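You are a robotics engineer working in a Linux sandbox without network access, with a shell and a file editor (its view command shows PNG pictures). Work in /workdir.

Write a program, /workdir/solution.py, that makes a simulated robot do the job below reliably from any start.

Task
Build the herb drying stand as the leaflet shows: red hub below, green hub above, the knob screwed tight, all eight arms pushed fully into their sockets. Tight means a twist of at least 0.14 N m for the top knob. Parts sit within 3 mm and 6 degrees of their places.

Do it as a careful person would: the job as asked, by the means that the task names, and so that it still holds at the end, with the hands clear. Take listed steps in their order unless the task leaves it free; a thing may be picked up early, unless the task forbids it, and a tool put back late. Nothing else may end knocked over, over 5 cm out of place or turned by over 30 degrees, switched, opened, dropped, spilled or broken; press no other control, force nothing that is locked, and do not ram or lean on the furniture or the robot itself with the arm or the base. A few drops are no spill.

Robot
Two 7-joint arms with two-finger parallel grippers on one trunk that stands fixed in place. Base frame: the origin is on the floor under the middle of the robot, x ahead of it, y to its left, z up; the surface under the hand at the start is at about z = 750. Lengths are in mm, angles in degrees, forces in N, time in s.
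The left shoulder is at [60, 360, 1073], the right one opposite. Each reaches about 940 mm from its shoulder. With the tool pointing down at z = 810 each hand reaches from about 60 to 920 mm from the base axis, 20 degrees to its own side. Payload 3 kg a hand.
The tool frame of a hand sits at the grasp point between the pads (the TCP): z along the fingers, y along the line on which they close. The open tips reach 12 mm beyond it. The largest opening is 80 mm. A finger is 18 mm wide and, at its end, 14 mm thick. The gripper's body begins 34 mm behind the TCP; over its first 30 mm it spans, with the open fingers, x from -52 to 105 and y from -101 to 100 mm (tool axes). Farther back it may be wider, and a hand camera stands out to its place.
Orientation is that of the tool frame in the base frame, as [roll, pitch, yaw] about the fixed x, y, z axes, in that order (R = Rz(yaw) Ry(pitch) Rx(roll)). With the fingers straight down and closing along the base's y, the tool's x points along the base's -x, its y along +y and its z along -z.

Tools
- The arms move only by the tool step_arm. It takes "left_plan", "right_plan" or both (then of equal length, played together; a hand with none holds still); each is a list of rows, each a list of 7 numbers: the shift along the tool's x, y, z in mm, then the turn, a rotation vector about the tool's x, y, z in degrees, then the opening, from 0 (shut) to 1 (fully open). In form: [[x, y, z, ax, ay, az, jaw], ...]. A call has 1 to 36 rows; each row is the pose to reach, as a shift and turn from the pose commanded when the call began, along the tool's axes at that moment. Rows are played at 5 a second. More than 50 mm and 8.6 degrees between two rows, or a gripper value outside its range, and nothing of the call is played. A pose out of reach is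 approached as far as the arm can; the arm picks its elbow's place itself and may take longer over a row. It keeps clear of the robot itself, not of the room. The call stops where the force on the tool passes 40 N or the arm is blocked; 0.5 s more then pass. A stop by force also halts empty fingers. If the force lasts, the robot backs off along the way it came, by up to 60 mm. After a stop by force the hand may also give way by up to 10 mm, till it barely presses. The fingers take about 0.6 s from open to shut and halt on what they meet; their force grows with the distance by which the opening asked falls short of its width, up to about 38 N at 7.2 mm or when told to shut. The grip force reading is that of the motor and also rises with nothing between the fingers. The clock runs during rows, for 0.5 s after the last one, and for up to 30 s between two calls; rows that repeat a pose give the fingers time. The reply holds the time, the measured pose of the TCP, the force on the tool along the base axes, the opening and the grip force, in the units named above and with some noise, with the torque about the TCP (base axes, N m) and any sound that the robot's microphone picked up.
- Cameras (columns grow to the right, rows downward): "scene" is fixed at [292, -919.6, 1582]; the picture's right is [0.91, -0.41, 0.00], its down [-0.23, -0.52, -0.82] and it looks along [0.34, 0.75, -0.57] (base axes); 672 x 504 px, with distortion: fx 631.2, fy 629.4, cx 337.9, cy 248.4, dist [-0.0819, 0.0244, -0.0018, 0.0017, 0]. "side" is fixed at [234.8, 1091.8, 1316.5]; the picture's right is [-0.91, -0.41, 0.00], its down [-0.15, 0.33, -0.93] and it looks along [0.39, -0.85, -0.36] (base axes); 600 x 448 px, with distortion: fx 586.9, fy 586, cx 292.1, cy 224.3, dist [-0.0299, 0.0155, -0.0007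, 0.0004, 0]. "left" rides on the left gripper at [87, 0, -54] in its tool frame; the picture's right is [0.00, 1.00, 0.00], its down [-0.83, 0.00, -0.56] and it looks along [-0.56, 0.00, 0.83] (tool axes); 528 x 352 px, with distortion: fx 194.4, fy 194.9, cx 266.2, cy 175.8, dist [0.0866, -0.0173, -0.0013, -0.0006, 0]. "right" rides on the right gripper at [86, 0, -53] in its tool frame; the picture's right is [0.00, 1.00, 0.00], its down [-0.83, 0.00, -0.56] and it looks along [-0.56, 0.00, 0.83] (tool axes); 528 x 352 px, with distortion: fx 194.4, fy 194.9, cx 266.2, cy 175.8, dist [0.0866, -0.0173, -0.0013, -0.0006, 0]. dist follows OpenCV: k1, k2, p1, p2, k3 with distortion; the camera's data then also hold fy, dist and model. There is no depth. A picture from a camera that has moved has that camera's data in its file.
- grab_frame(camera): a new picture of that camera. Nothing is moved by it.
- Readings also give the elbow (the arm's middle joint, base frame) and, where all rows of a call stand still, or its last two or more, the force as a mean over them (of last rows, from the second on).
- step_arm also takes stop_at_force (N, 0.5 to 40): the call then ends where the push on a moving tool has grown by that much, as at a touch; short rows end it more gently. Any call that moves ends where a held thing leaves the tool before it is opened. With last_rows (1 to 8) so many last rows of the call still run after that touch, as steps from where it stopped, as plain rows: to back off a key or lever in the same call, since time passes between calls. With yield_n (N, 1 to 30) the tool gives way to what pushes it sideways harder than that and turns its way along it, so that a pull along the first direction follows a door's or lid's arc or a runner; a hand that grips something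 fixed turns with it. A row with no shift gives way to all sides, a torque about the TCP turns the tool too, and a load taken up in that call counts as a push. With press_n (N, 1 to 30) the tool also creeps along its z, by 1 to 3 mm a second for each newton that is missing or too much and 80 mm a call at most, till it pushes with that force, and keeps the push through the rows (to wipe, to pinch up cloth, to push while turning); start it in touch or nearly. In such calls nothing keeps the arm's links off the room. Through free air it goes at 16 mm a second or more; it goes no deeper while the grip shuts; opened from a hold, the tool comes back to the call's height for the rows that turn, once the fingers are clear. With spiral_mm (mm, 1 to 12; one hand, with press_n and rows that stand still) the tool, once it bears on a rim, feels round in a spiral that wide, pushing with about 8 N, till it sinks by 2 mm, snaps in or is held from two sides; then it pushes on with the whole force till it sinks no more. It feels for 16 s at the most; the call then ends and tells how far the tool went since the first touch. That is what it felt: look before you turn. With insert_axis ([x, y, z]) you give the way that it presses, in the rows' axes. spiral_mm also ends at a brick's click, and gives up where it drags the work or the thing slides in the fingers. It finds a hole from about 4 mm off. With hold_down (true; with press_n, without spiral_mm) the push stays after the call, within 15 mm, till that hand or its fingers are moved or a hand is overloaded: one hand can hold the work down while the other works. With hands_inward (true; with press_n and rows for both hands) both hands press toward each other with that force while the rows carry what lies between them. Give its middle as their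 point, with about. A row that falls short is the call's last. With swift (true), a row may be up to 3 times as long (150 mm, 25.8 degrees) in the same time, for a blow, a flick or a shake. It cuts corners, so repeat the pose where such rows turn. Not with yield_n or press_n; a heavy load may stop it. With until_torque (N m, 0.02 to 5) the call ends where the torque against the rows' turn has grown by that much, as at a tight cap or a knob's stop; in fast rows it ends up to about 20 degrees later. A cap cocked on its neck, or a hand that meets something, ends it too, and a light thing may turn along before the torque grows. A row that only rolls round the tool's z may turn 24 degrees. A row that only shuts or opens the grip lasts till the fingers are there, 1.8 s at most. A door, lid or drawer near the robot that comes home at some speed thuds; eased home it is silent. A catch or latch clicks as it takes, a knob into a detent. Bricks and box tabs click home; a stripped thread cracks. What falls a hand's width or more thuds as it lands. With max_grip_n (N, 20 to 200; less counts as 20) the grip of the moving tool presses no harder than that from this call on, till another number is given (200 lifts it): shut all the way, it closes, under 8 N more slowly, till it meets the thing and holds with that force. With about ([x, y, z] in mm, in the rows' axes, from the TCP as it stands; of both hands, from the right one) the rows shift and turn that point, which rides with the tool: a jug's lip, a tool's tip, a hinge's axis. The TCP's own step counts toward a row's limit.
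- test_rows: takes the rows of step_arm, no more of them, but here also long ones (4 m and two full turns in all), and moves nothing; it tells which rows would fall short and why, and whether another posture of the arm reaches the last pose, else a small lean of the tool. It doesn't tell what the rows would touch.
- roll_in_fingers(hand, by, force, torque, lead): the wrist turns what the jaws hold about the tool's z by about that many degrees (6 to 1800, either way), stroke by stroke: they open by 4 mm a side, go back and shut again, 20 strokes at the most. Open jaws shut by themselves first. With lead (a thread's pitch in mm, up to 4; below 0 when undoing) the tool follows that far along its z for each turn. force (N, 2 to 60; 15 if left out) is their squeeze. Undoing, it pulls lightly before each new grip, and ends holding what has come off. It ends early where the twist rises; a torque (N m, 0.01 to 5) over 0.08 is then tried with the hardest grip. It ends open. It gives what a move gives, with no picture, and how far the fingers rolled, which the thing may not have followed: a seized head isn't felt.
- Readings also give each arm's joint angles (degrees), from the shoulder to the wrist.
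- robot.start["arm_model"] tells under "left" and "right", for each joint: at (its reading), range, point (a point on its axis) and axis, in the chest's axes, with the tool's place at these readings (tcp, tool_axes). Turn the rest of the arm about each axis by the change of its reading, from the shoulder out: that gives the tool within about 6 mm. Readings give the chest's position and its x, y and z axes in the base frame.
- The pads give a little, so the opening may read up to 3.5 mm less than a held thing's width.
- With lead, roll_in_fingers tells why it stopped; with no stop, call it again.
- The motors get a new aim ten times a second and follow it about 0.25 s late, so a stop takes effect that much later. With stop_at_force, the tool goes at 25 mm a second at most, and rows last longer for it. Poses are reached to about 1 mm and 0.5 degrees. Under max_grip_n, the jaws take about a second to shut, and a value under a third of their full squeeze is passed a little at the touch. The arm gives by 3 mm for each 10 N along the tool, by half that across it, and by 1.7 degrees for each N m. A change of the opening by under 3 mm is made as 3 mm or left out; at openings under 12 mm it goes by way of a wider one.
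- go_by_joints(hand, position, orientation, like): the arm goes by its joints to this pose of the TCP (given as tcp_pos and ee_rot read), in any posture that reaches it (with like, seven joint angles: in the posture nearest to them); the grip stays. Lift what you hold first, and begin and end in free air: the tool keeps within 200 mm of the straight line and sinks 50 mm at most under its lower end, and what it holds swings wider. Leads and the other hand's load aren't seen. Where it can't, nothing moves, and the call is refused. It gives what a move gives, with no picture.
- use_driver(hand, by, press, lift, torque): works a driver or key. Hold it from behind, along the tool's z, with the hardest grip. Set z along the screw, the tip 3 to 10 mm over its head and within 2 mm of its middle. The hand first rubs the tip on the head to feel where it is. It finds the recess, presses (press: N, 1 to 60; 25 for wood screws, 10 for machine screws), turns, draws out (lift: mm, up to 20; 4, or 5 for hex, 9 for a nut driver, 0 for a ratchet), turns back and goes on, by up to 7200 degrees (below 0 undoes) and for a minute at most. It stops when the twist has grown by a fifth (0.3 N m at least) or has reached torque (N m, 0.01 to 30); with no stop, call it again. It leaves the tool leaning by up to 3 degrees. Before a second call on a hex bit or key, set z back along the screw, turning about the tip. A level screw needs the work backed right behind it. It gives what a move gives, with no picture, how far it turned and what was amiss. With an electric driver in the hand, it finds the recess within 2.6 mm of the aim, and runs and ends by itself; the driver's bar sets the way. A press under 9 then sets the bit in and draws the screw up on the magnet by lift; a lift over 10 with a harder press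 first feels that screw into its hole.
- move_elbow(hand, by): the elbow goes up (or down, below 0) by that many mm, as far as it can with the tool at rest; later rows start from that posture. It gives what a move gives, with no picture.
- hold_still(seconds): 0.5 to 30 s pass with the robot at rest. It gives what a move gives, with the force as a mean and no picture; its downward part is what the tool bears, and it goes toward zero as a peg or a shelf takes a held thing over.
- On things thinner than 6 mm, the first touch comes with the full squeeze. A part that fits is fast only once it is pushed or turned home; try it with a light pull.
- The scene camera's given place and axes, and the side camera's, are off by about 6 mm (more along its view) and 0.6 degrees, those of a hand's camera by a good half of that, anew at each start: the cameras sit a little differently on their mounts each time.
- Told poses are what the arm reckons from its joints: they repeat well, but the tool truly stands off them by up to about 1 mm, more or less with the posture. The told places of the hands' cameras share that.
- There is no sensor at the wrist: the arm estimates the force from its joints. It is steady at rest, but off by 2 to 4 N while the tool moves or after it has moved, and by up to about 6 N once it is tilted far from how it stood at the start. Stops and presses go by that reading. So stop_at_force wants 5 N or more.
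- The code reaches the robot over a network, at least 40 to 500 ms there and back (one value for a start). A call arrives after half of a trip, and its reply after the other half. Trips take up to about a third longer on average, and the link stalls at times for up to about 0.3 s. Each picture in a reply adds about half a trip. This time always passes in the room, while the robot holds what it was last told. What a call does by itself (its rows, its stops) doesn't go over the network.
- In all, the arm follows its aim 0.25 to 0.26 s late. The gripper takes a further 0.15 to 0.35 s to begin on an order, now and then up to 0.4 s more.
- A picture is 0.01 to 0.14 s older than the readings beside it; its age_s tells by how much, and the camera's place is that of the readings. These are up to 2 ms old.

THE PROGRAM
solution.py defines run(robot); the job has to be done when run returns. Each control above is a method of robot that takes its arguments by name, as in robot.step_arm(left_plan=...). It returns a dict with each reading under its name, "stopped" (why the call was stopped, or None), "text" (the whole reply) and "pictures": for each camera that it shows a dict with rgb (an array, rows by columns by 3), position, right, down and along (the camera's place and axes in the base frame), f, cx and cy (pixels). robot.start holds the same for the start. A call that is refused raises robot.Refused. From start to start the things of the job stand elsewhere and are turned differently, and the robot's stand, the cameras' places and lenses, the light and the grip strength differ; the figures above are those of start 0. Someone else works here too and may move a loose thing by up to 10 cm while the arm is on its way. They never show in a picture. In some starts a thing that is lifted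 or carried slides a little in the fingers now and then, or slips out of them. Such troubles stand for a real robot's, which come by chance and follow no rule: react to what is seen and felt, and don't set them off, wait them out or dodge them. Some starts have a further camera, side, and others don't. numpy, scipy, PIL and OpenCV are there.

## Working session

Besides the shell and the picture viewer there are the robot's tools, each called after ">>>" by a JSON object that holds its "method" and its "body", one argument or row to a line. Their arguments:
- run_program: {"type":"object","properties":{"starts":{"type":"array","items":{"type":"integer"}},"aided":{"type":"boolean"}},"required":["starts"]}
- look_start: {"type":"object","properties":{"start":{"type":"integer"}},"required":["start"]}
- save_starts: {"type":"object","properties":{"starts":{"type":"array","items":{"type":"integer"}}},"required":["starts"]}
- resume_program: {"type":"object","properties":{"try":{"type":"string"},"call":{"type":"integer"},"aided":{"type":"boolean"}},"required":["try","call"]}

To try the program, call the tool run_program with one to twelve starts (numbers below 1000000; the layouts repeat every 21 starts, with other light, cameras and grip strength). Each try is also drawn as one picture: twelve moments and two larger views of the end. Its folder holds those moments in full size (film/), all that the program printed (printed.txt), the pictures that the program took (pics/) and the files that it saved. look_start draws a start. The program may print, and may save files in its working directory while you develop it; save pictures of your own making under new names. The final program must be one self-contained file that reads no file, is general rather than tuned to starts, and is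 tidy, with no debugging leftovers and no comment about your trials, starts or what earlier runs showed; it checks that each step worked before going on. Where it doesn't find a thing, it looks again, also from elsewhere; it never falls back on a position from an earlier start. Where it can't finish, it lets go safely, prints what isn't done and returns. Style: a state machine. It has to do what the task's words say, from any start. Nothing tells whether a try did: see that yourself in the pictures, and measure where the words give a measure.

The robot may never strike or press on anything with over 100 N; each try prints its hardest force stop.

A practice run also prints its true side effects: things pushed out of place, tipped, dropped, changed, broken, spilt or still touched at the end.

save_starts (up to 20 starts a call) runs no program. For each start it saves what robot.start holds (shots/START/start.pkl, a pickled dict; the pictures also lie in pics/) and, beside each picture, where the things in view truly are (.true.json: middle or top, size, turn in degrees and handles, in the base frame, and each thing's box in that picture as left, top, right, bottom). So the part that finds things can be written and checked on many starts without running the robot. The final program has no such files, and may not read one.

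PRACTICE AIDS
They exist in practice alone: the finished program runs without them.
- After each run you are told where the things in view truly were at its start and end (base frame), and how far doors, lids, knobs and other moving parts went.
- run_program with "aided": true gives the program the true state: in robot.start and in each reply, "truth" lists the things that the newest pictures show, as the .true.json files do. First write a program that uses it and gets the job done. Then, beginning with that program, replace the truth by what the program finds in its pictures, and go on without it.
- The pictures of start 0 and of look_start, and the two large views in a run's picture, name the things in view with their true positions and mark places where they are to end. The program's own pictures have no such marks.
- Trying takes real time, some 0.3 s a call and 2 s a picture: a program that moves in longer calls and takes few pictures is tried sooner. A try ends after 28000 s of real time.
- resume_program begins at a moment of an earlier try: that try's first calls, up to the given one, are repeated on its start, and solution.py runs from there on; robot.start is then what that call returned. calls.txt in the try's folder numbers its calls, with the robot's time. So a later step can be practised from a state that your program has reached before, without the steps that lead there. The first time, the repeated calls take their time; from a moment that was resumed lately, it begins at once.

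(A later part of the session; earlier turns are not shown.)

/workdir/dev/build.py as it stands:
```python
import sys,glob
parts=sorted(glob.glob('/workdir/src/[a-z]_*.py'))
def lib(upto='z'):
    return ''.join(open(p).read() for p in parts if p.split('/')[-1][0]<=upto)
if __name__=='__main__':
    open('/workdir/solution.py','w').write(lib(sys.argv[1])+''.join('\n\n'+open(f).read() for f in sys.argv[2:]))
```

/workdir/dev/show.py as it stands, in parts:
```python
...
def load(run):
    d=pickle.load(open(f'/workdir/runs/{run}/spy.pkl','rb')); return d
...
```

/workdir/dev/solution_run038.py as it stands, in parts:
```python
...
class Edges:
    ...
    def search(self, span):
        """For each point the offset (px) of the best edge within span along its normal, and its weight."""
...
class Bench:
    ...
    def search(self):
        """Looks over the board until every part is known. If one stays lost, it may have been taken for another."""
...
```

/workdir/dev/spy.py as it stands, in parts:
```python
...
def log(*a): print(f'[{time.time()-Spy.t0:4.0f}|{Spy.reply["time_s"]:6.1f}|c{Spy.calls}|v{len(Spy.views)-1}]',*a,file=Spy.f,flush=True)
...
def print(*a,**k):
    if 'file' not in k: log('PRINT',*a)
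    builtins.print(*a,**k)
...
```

View /tmp/a.png

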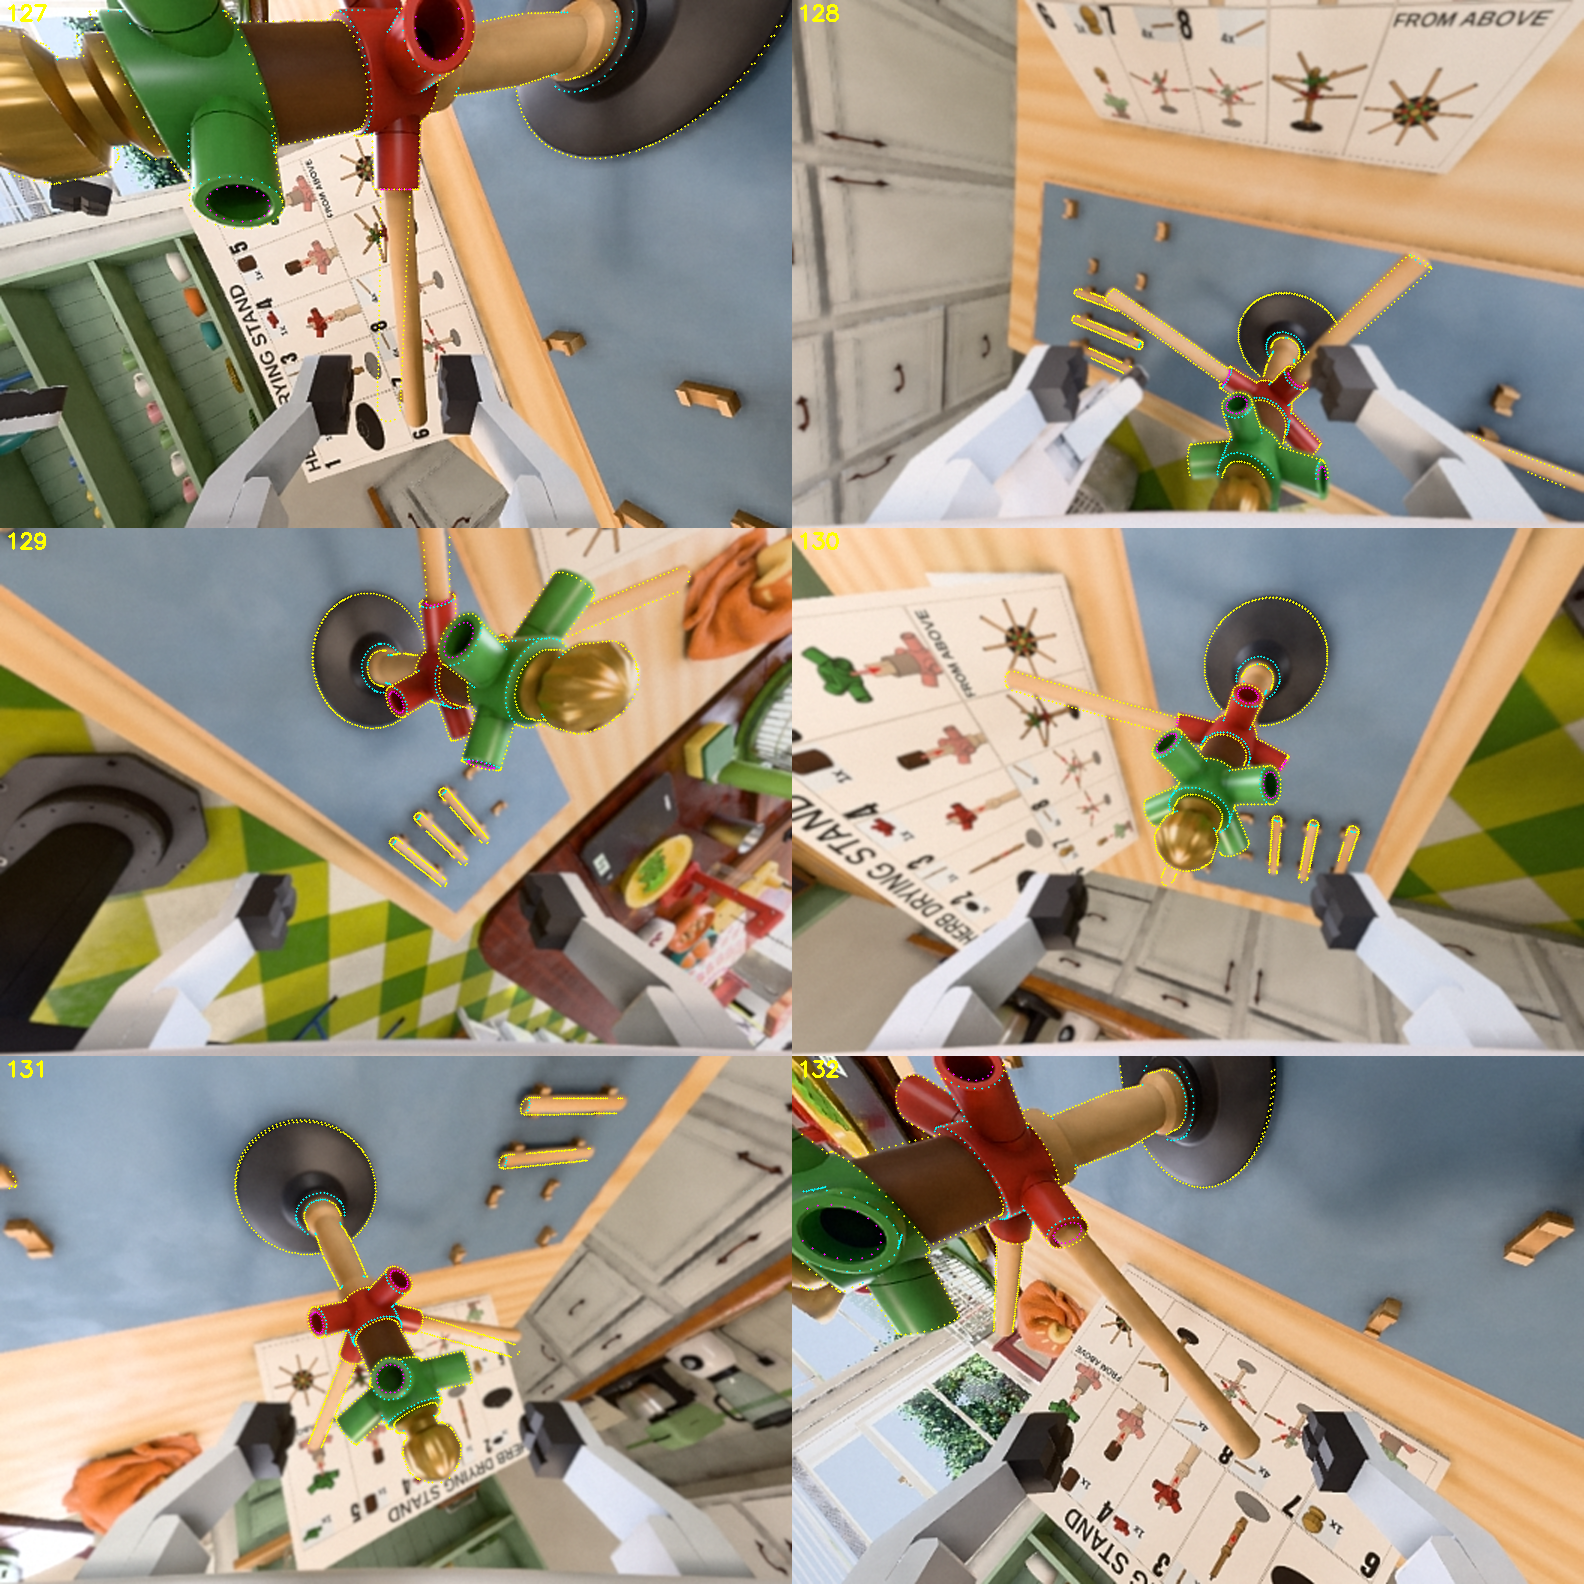

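```bash
cd /workdir && sed -n 100,114p runs/040_start403/log.txt | cut -c1-220; sed -n 129,142p runs/040_start403/log.txt | cut -c1-220; sed -n 157,200p runs/040_start403/log.txt | cut -c1-220 | grep -v "measure foot\|measure post"; OMP_NUM_THREADS=1 python3 dev/show.py 040_start403 50 51 52 53 54 61
```

```text
[ 987| 329.0|c145|v48] == fetch spacer
[ 997| 333.3|c146|v48]   vantage right n6 far117 rise74 head177 lean3 7.5s
[1002| 341.5|c152|v49]   measure spacer [49] 0.86 [117] [ 0.46 -1.53  0.22 -0.    0.15  0.  ]
[1002| 341.5|c152|v49]   located spacer [609.51  -3.56 774.22] [ 0. -0.  1.]
[1028| 341.5|c152|v49]   plan spacer [609.51  -3.56 774.22] left c1.9 w29.4 lean30 z20 tilt30/30 gc0.8
[1039| 358.7|c159|v50]   measure spacer [49, 50] 0.93 [117 117] [0.39 0.36 0.29 0.04 0.07 0.  ]
[1042| 363.7|c162|v50]   took 29.5 30.8
[1045| 366.3|c164|v51]   measure spacer [51] 0.44 [62] [ 1.08 -0.16 -0.42  0.55 -0.28 -0.32]
[1057| 366.3|c164|v51]   vantage right n6 far223 rise9 head-98 lean81 11.7s
[1067| 375.3|c167|v52]   measure spacer [51, 52] 0.48 [73 78] [ 0.76 -0.36 -0.21  0.07 -1.2  -0.04]
[1090| 375.3|c167|v52] == put_in spacer
[1102| 387.1|c171|v53]   measure spacer [53] 0.41 [57] [-1.01  0.02  0.26 -0.34  0.75  0.18]
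[1108| 387.1|c171|v53]   vantage right n6 far189 rise-19 head-87 lean78 6.0s
[1118| 396.9|c174|v54]   measure spacer [53, 54] 0.40 [63 96] [-1.11 -0.01  0.11 -0.38  0.39  0.21]
[1140| 396.9|c174|v54] PRINT put_in: the spacer is not clearly seen in the fingers
[1200| 431.3|c187|v57] == put_in spacer
[1213| 442.6|c193|v58]   measure spacer [58] 0.52 [70] [-0.55 -0.19 -0.28 -1.   -0.31  0.53]
[1224| 442.6|c193|v58]   vantage right n6 far204 rise-21 head-92 lean81 10.5s
[1234| 452.1|c196|v59]   measure spacer [58, 59] 0.45 [103  95] [-0.97 -0.25 -0.09 -1.09 -1.75  0.58]
[1268| 452.1|c196|v59]   measure spacer [58, 59] 0.47 [93 95] [-0.04 -0.05  0.16 -0.02 -0.99  0.01]
[1268| 452.1|c196|v59]   fit [58, 59] post [0.99, 0.92] [94 68] [ 1.38  0.22 -0.61  0.02 -0.3   0.05] spacer [0.48, 0.46] [92 96] [-0.58 -0.14  0.31  0.07 -1.2  -0.03]
[1268| 452.1|c196|v59]   gauge doubt 0.545
[1279| 462.6|c198|v60]   measure spacer [60] 0.44 [107] [ 1.75  0.23 -0.41  0.53  0.87 -0.26]
[1279| 462.6|c198|v60]   fit [60] post [0.86] [123] [ 0.23  0.01 -0.68 -0.13  0.19 -1.45] spacer [0.44] [102] [ 1.48  0.28 -0.57  0.5   0.66 -0.25]
[1279| 462.6|c198|v60]   gauge doubt 1.253
[1291| 462.6|c198|v60]   vantage right n6 far167 rise4 head-111 lean64 12.2s
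[1307| 469.2|c200|v61]   measure spacer [60, 61] 0.31 [ 90 104] [ 0.5   0.19  0.52 -0.51  0.41  0.23]
[1308| 469.2|c200|v61]   fit [60, 61] post [0.85, 0.95] [120 146] [ 0.01  0.09 -0.1  -0.37  0.08 -0.81] spacer [0.41, 0.18] [ 90 105] [ 0.04  0.34  0.62 -0.14  0.28  0.04]
[1308| 469.2|c200|v61] PRINT put_in: the post and the spacer are not clearly seen together
[1347| 495.0|c211|v64] == put_in spacer
[1358| 507.4|c218|v65]   measure spacer [65] 0.40 [92] [-0.19  0.39  0.33  0.33  0.44 -0.19]
[1361| 507.4|c218|v65]   vantage right n6 far171 rise5 head-80 lean77 3.0s
[1372| 520.6|c221|v66]   measure spacer [65, 66] 0.36 [94 66] [-0.02  0.34  0.26  0.37  0.6  -0.2 ]
[1383| 520.6|c221|v66] PRINT put_in: the spacer is not clearly seen in the fingers
[1383| 520.6|c221|v66] == recover spacer
[1383| 520.6|c221|v66] == lay_down spacer
[1398| 534.0|c225|v66]   STOP step_arm stopped in row 4 (left hand): the force on the tool changed by as much as was asked; the commanded pose now lies on the row's line, as far along as the tool got [array([1.5, 1.5, 0.
[1399| 538.4|c227|v66] == recover spacer
[1402| 541.5|c229|v66]   vantage right n6 far194 rise63 head-161 lean29 2.1s
[1410| 549.0|c233|v67]   vantage right n6 far201 rise62 head94 lean28 3.2s
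[1416| 554.9|c235|v68]   vantage right n6 far209 rise37 head-99 lean64 1.7s
[1423| 563.1|c238|v69]   in joint red 0.93 0.3
[1432| 563.1|c238|v69]   in joint spacer 0.21 5.4
[1432| 563.1|c238|v69] == fetch spacer
[1439| 575.9|c240|v69]   vantage left n6 far116 rise73 head105 lean1 2.6s
[1443| 583.9|c244|v70]   measure spacer [70] 0.37 [117] [ 2.44  2.76 -0.96 -1.14  0.47  0.01]
[1445| 583.9|c244|v70]   located spacer [631.12  32.76 774.42] [-0.  0.  1.]
[1450| 583.9|c244|v70]   plan spacer [631.12  32.76 774.42] left c1.8 w29.4 lean45 z20 tilt45/45 gc0.8
[1457| 597.7|c248|v71]   measure spacer [70, 71] 0.99 [118  80] [ 0.34  0.12  1.15 -0.14 -0.09 -0.  ]
[1459| 602.2|c251|v71]   took 28.8 31.1
[1462| 604.7|c253|v72]   measure spacer [72] 0.84 [82] [-1.35 -0.15  0.06 -0.14 -3.64 -0.14]
[1466| 604.7|c253|v72]   vantage right n6 far223 rise4 head177 lean71 3.6s
[1478| 617.6|c258|v73]   measure spacer [72, 73] 0.78 [85 88] [-0.79 -0.24  0.26 -0.32 -0.18 -0.32]
[1483| 617.6|c258|v73] == put_in spacer
[1495| 628.0|c262|v74]   measure spacer [74] 0.85 [88] [ 1.5   0.02 -0.83  0.25 -0.82  0.26]
[1495| 628.0|c262|v74]   fit [74] post [0.0] [0] [0. 0. 0. 0. 0. 0.] spacer [0.85] [88] [ 0.19 -0.01 -0.11  0.15 -0.12  0.16]
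[1495| 628.0|c262|v74]   gauge doubt 3.206
[1498| 629.8|c264|v75]   fit [75] post [0.0] [0] [0. 0. 0. 0. 0. 0.] spacer [0.84] [88] [ 0.31  0.01 -0.18  0.1  -0.21  0.1 ]
[1498| 629.8|c264|v75]   gauge doubt 3.144
[1500| 629.8|c264|v75]   vantage right n6 far178 rise1 head-87 lean56 2.0s
[1504| 634.5|c266|v76]   fit [75, 76] post [0.0, 0.84] [  0 142] [-0.46  0.21  0.86  0.12 -0.15 -0.37] spacer [0.79, 0.8] [85 95] [-1.49  0.12  0.84 -0.1   0.59 -0.1 ]
[1504| 634.5|c266|v76]   gauge doubt 1.784
[1507| 634.5|c266|v76]   vantage right n6 far132 rise11 head-150 lean58 3.0s
[1514| 641.9|c269|v77]   fit [75, 76, 77] post [0.0, 0.89, 0.94] [  0 142 158] [ 1.21  0.45 -0.45  0.08  0.    0.35] spacer [0.85, 0.85, 0.91] [87 90 50] [ 0.9   0.05 -0.34  0.25  0.08  0.26]
```

View /tmp/a.png

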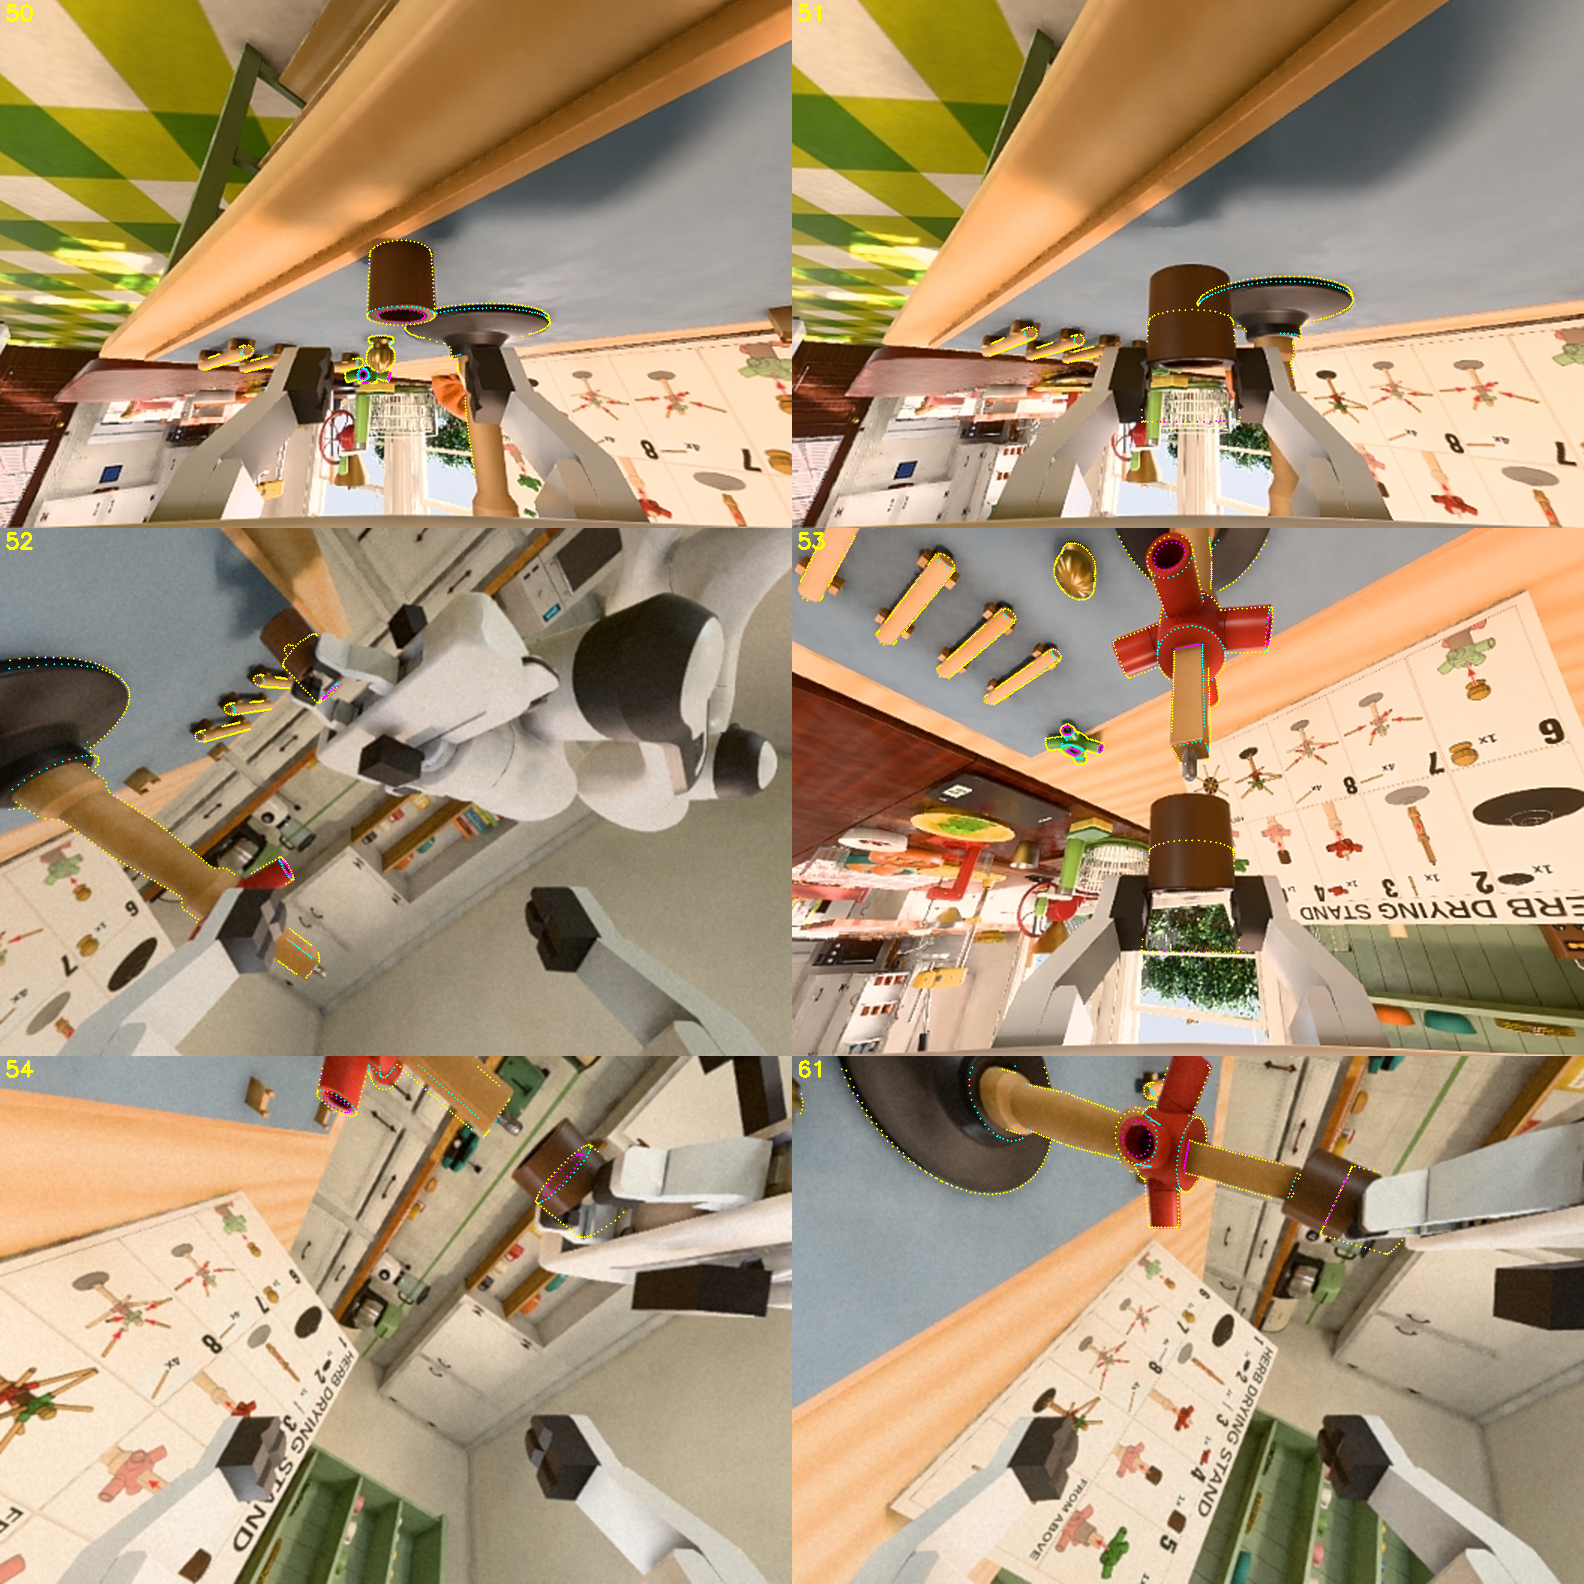

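```bash
cd /workdir && grep -n -E "PRINT|STOP|plan green|located green|took|measure green|== (gather|fetch g|put_in g)" runs/040_start330/log.txt | cut -c1-190 | head -50; for s in 315 317 331 332; do echo "-- $s"; grep -E "PRINT|STOP" runs/040_start$s/log.txt | grep -v "in place\|roll_in" | cut -c1-200; done
```

```text
30:[ 650| 163.1|c47|v14]   took 41.4 25.9
32:[ 656| 168.7|c51|v15] == gather post
34:[ 660| 168.7|c51|v15]   plan green [ 912.12 -422.64  763.08] NONE
36:[ 678| 177.1|c54|v16]   measure green [16] 0.92 [274] [ 0.5   4.2   2.59 -0.09  0.17  0.45]
37:[ 679| 177.1|c54|v16]   located green [ 910.9  -418.25  765.86] [0.13 0.06 0.99]
38:[ 697| 177.1|c54|v16]   plan green [ 910.9  -418.25  765.86] right c4.6 w42.8 lean30 z19 tilt24/30 gc0.3
39:[ 703| 186.3|c58|v17]   measure green [16, 17] 0.93 [277 266] [-0.09 -0.05  0.39 -0.16 -0.08 -0.03]
40:[ 706| 192.0|c61|v17] PRINT gather: the fingers shut to 33 mm on the green
52:[ 743| 213.1|c71|v20] == gather post
54:[ 745| 213.1|c71|v20]   plan green [ 910.98 -418.33  766.25] right c3.5 w42.8 lean30 z16 tilt24/30 gc0.0
61:[ 780| 248.4|c83|v22]   took 21.4 25.8
87:[ 909| 311.2|c118|v38] PRINT post: in place
94:[ 930| 337.3|c129|v40]   took 42.5 26.0
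113:[1010| 375.1|c154|v52] PRINT red: in place
120:[1074| 418.5|c170|v54]   took 29.1 25.8
142:[1157| 460.4|c196|v67] PRINT spacer: in place
143:[1157| 460.4|c196|v67] == fetch green
145:[1176| 472.7|c201|v68]   measure green [68] 0.95 [280] [ 0.38  1.52 -0.83  0.13 -0.1   0.61]
146:[1176| 472.7|c201|v68]   located green [ 910.7  -416.66  765.36] [0.12 0.05 0.99]
147:[1176| 472.7|c201|v68]   plan green [ 910.7  -416.66  765.36] NONE
148:[1184| 472.7|c201|v68]   plan green [ 910.7  -416.66  765.36] right c6.2 w17.6 lean25 z20 tilt17/25 gc0.3
149:[1189| 483.1|c205|v69]   measure green [68, 69] 0.90 [282 216] [-0.06  0.13 -0.1   0.34  0.61 -0.15]
150:[1192| 488.6|c208|v69]   took 17.9 26.4
151:[1197| 491.4|c210|v70]   measure green [70] 0.59 [126] [-0.8   0.33 -0.33 -0.14  1.53  1.09]
152:[1209| 504.2|c215|v70] PRINT fetch: the green had to be moved first
168:[1287| 530.3|c225|v73] == fetch green
170:[1296| 541.3|c227|v74]   measure green [74] 0.95 [283] [-0.01 -0.25  0.32 -0.06  0.37  0.47]
171:[1296| 541.3|c227|v74]   located green [ 633.87 -477.05  772.32] [0.01 0.   1.  ]
172:[1298| 541.3|c227|v74]   plan green [ 633.87 -477.05  772.32] right c0.4 w42.8 lean0 z17 tilt0/0 gc0.0
173:[1304| 549.4|c231|v75]   measure green [74, 75] 0.97 [285 274] [ 0.22 -0.25  0.33 -0.26  0.3   0.03]
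174:[1308| 555.3|c234|v75]   took 42.7 25.8
175:[1312| 558.1|c236|v76]   measure green [76] 0.99 [227] [-0.31  0.43  0.8   0.31  0.41 -0.05]
176:[1312| 558.1|c236|v76] == put_in green
177:[1318| 562.6|c239|v77]   measure green [77] 0.90 [226] [ 0.06  0.05  0.05  0.    0.24 -0.05]
195:[1390| 599.8|c261|v88]   measure green [87, 88] 0.87 [205 261] [-0.27  0.04  0.66 -0.21 -0.32  0.66]
196:[1390| 599.8|c261|v88] PRINT green: in place
203:[1420| 638.0|c276|v90]   took 27.6 26.5
221:[1473| 679.3|c300|v101]   measure green [100, 101] 0.81 [223 266] [ 0.94 -0.81 -0.03 -0.12 -0.21  0.37]
223:[1473| 679.3|c300|v101] PRINT knob: in place
225:[1479| 691.0|c306|v102]   measure green [102] 0.96 [193] [ 0.02  0.55 -0.1  -0.09  0.17  0.03]
228:[1527| 745.6|c309|v103]   measure green [103] 0.94 [172] [-0.79 -0.22  0.17 -0.22  0.26 -3.15]
231:[1571| 799.0|c312|v104]   measure green [104] 0.96 [172] [-0.02 -0.07  0.07 -0.02  0.18  0.97]
234:[1628| 853.0|c315|v105]   measure green [105] 0.96 [163] [ 0.34  0.12  0.07 -0.03  0.04  0.09]
236:[1655| 855.0|c317|v105]   STOP roll_in_fingers the twist at the wrist rose to the torque asked for [array([-3.1, -1.4,  0.3]), array([-0.9, -2.1,  0.5])]
238:[1656| 881.9|c318|v106]   measure green [106] 0.97 [170] [ 0.25  0.31 -0.   -0.04 -0.12 -0.57]
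240:[1664| 884.1|c320|v106]   STOP roll_in_fingers the twist at the wrist rose to the torque asked for [array([-2.9, -1.5,  0.2]), array([-1.1, -1.3,  0.7])]
242:[1665| 897.0|c321|v107]   measure green [107] 0.91 [161] [-0.06 -0.   -0.01 -0.06 -0.17 -0.42]
244:[1668| 899.6|c322|v107] PRINT knob: tight
252:[1776| 937.9|c334|v109]   took 10.9 26.4
274:[1848| 976.8|c359|v122] PRINT red arm 1: in place
-- 315
[1542| 861.2|c283|v96] PRINT knob: tight
[3273|1698.3|c613|v219] PRINT The stand is built.
-- 317
[1531| 736.0|c267|v93] PRINT knob: tight
[3367|1528.3|c633|v231] PRINT The stand is built.
-- 331
[1541| 768.3|c286|v95] PRINT knob: tight
[3281|1518.8|c623|v218] PRINT The stand is built.
-- 332
[1510| 774.7|c263|v94] PRINT knob: tight
[3114|1551.1|c598|v217] PRINT The stand is built.
```

```bash
cd /workdir && sed -n 32,66p runs/040_start330/log.txt | cut -c1-190 | grep -v "measure foot"; OMP_NUM_THREADS=1 python3 dev/show.py 040_start330 16 17 68 70; python3 - <<'E'
import json
t=json.load(open(f'/workdir/shots/15/pics/000_scene.true.json'))
for x in (t if isinstance(t,list) else t.get('things',t)): 
    if 'green' in str(x).lower(): print(x)
E
```

```text
[ 656| 168.7|c51|v15] == gather post
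[ 660| 168.7|c51|v15]   plan red [ 837.83 -251.63  771.49] right c4.6 w42.8 lean8 z17 tilt7/8 gc1.7
[ 660| 168.7|c51|v15]   plan green [ 912.12 -422.64  763.08] NONE
[ 672| 168.7|c51|v15]   vantage right n6 far143 rise67 head-116 lean6 11.5s
[ 678| 177.1|c54|v16]   measure green [16] 0.92 [274] [ 0.5   4.2   2.59 -0.09  0.17  0.45]
[ 679| 177.1|c54|v16]   located green [ 910.9  -418.25  765.86] [0.13 0.06 0.99]
[ 697| 177.1|c54|v16]   plan green [ 910.9  -418.25  765.86] right c4.6 w42.8 lean30 z19 tilt24/30 gc0.3
[ 703| 186.3|c58|v17]   measure green [16, 17] 0.93 [277 266] [-0.09 -0.05  0.39 -0.16 -0.08 -0.03]
[ 706| 192.0|c61|v17] PRINT gather: the fingers shut to 33 mm on the green
[ 706| 192.0|c61|v17] == recover post
[ 711| 197.0|c63|v17]   vantage right n6 far190 rise64 head-27 lean12 1.1s
[ 718| 202.3|c67|v18]   vantage right n6 far190 rise57 head-153 lean1 2.6s
[ 723| 208.4|c69|v19]   vantage right n6 far217 rise50 head94 lean6 0.8s
[ 743| 213.1|c71|v20]   in joint post 0.05 0.2
[ 743| 213.1|c71|v20] == gather post
[ 745| 213.1|c71|v20]   plan red [ 837.83 -251.63  771.49] right c4.6 w42.8 lean8 z17 tilt7/7 gc1.7
[ 745| 213.1|c71|v20]   plan green [ 910.98 -418.33  766.25] right c3.5 w42.8 lean30 z16 tilt24/30 gc0.0
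[ 745| 213.1|c71|v20] == fetch post
[ 764| 224.2|c73|v20]   vantage left n6 far153 rise71 head-117 lean20 13.7s
[ 768| 231.6|c76|v21]   measure post [21] 0.96 [264] [ 1.27 -0.23  0.04  0.17 -0.03 -0.02]
[ 769| 231.6|c76|v21]   located post [849.44 150.94 782.03] [-0. -1. -0.]
[ 770| 231.6|c76|v21]   plan post [849.44 150.94 782.03] left c2.9 w21.6 lean85 z88 tilt16/85 gc0.0
[ 777| 242.9|c80|v22]   measure post [21, 22] 0.96 [264 217] [ 0.5  -0.01 -0.05 -0.04 -0.05 -0.17]
[ 780| 248.4|c83|v22]   took 21.4 25.8
[ 784| 251.2|c85|v23]   measure post [23] 0.92 [110] [-0.92  0.17  0.27 -0.45  0.19  0.3 ]
[ 784| 251.2|c85|v23] == put_in post
[ 792| 258.7|c90|v24]   measure post [24] 0.95 [133] [ 0.89  0.02 -0.51  3.5   0.7  -0.31]
[ 810| 258.7|c90|v24]   vantage right n6 far211 rise19 head-139 lean55 18.3s
[ 818| 269.4|c93|v25]   measure post [24, 25] 0.97 [105 243] [ 0.28  0.21 -0.32  0.93 -0.22 -0.18]
{'name': 'green hub', 'centre': [911.0, -418.0, 765.0], 'size': [68.0, 68.0, 26.0], 'yaw': 80.0, 'tilt': 8, 'foot_top_z': [746.0, 785.0], 'box': [342, 130, 379, 157]}
```

View /tmp/a.png

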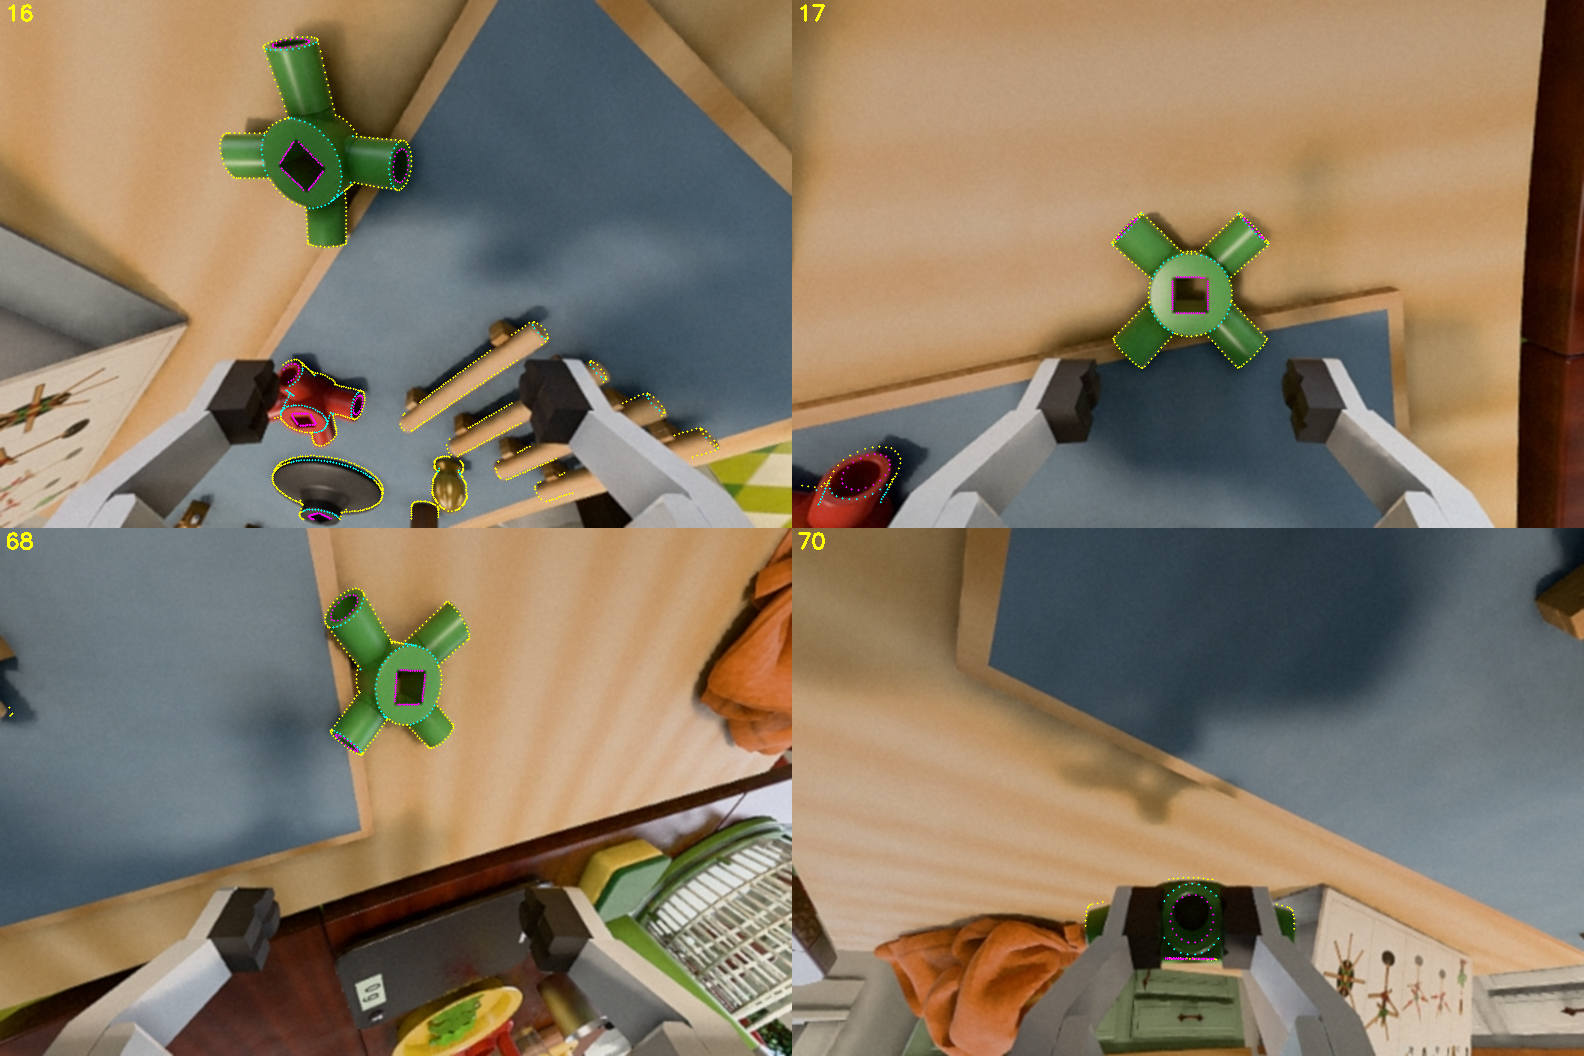

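```bash
cd /workdir && python3 - <<'E'
import re,glob,numpy as np
rows=[]
for f in sorted(glob.glob('runs/03[2-7]_start*/log.txt')+glob.glob('runs/040_start3*/log.txt')):
    nxt=None
    for l in open(f):
        m=re.search(r'== (\w+) (.*)',l)
        if m: nxt=m.group(2).strip()
        m=re.search(r'in joint (.*) ([\d.]+) (-?[\d.]+)$',l)
        if m: rows.append((f.split('/')[1],m.group(1),m.group(1)==nxt,float(m.group(2)),float(m.group(3))))
for arm in (True,False):
  for isn in (False,True):
    r=[x for x in rows if ('arm' in x[1])==arm and x[2]==isn]
    print('arm' if arm else 'other','next' if isn else 'stand',len(r),np.histogram([x[3] for x in r],np.arange(0,1.01,.1))[0])
    if not isn: print('  heights',np.percentile([x[4] for x in r],[0,1,5,50,95,99,100]))
print([(x[0],x[1],x[3],x[4]) for x in rows if x[2] and x[3]>0.25])
print([(x[0],x[1],x[3],x[4]) for x in rows if not x[2] and (x[3]<0.7 or x[4]>2.2)])
E
OMP_NUM_THREADS=1 python3 dev/show.py 040_start405 253 254 255 259
```

```text
arm stand 263 [  0   0   0   0   0   0  10  25  83 145]
  heights [-2.8   -2.238 -1.5   -0.6    0.6    1.     5.   ]
arm next 13 [0 5 1 3 0 0 0 1 1 2]
other stand 7 [0 0 0 0 0 0 0 0 5 2]
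  heights [-1.1   -1.07  -0.95   0.9    1.21   1.282  1.3  ]
other next 22 [18  2  0  0  0  0  0  0  0  2]
[('032_start15', 'green arm 1', 0.32, -0.0), ('032_start30', 'green arm 1', 0.72, 0.0), ('032_start37', 'red arm 1', 0.86, -0.8), ('037_start210', 'green arm 1', 0.35, 0.0), ('037_start210', 'green arm 1', 0.33, -1.2), ('037_start214', 'green arm 3', 0.93, -0.5), ('037_start214', 'green arm 3', 1.0, -0.3), ('037_start215', 'post', 0.93, -0.0), ('037_start215', 'post', 0.93, -0.7)]
[('032_start28', 'red arm 3', 0.69, -0.6), ('032_start30', 'red arm 1', 0.68, 0.6), ('032_start37', 'red arm 1', 0.82, 5.0), ('032_start37', 'red arm 4', 0.63, -1.0), ('032_start38', 'green arm 1', 0.64, -0.1), ('037_start214', 'green arm 1', 0.66, -0.2), ('037_start221', 'green arm 2', 0.69, -0.6), ('040_start317', 'green arm 1', 0.64, -0.2)]
```

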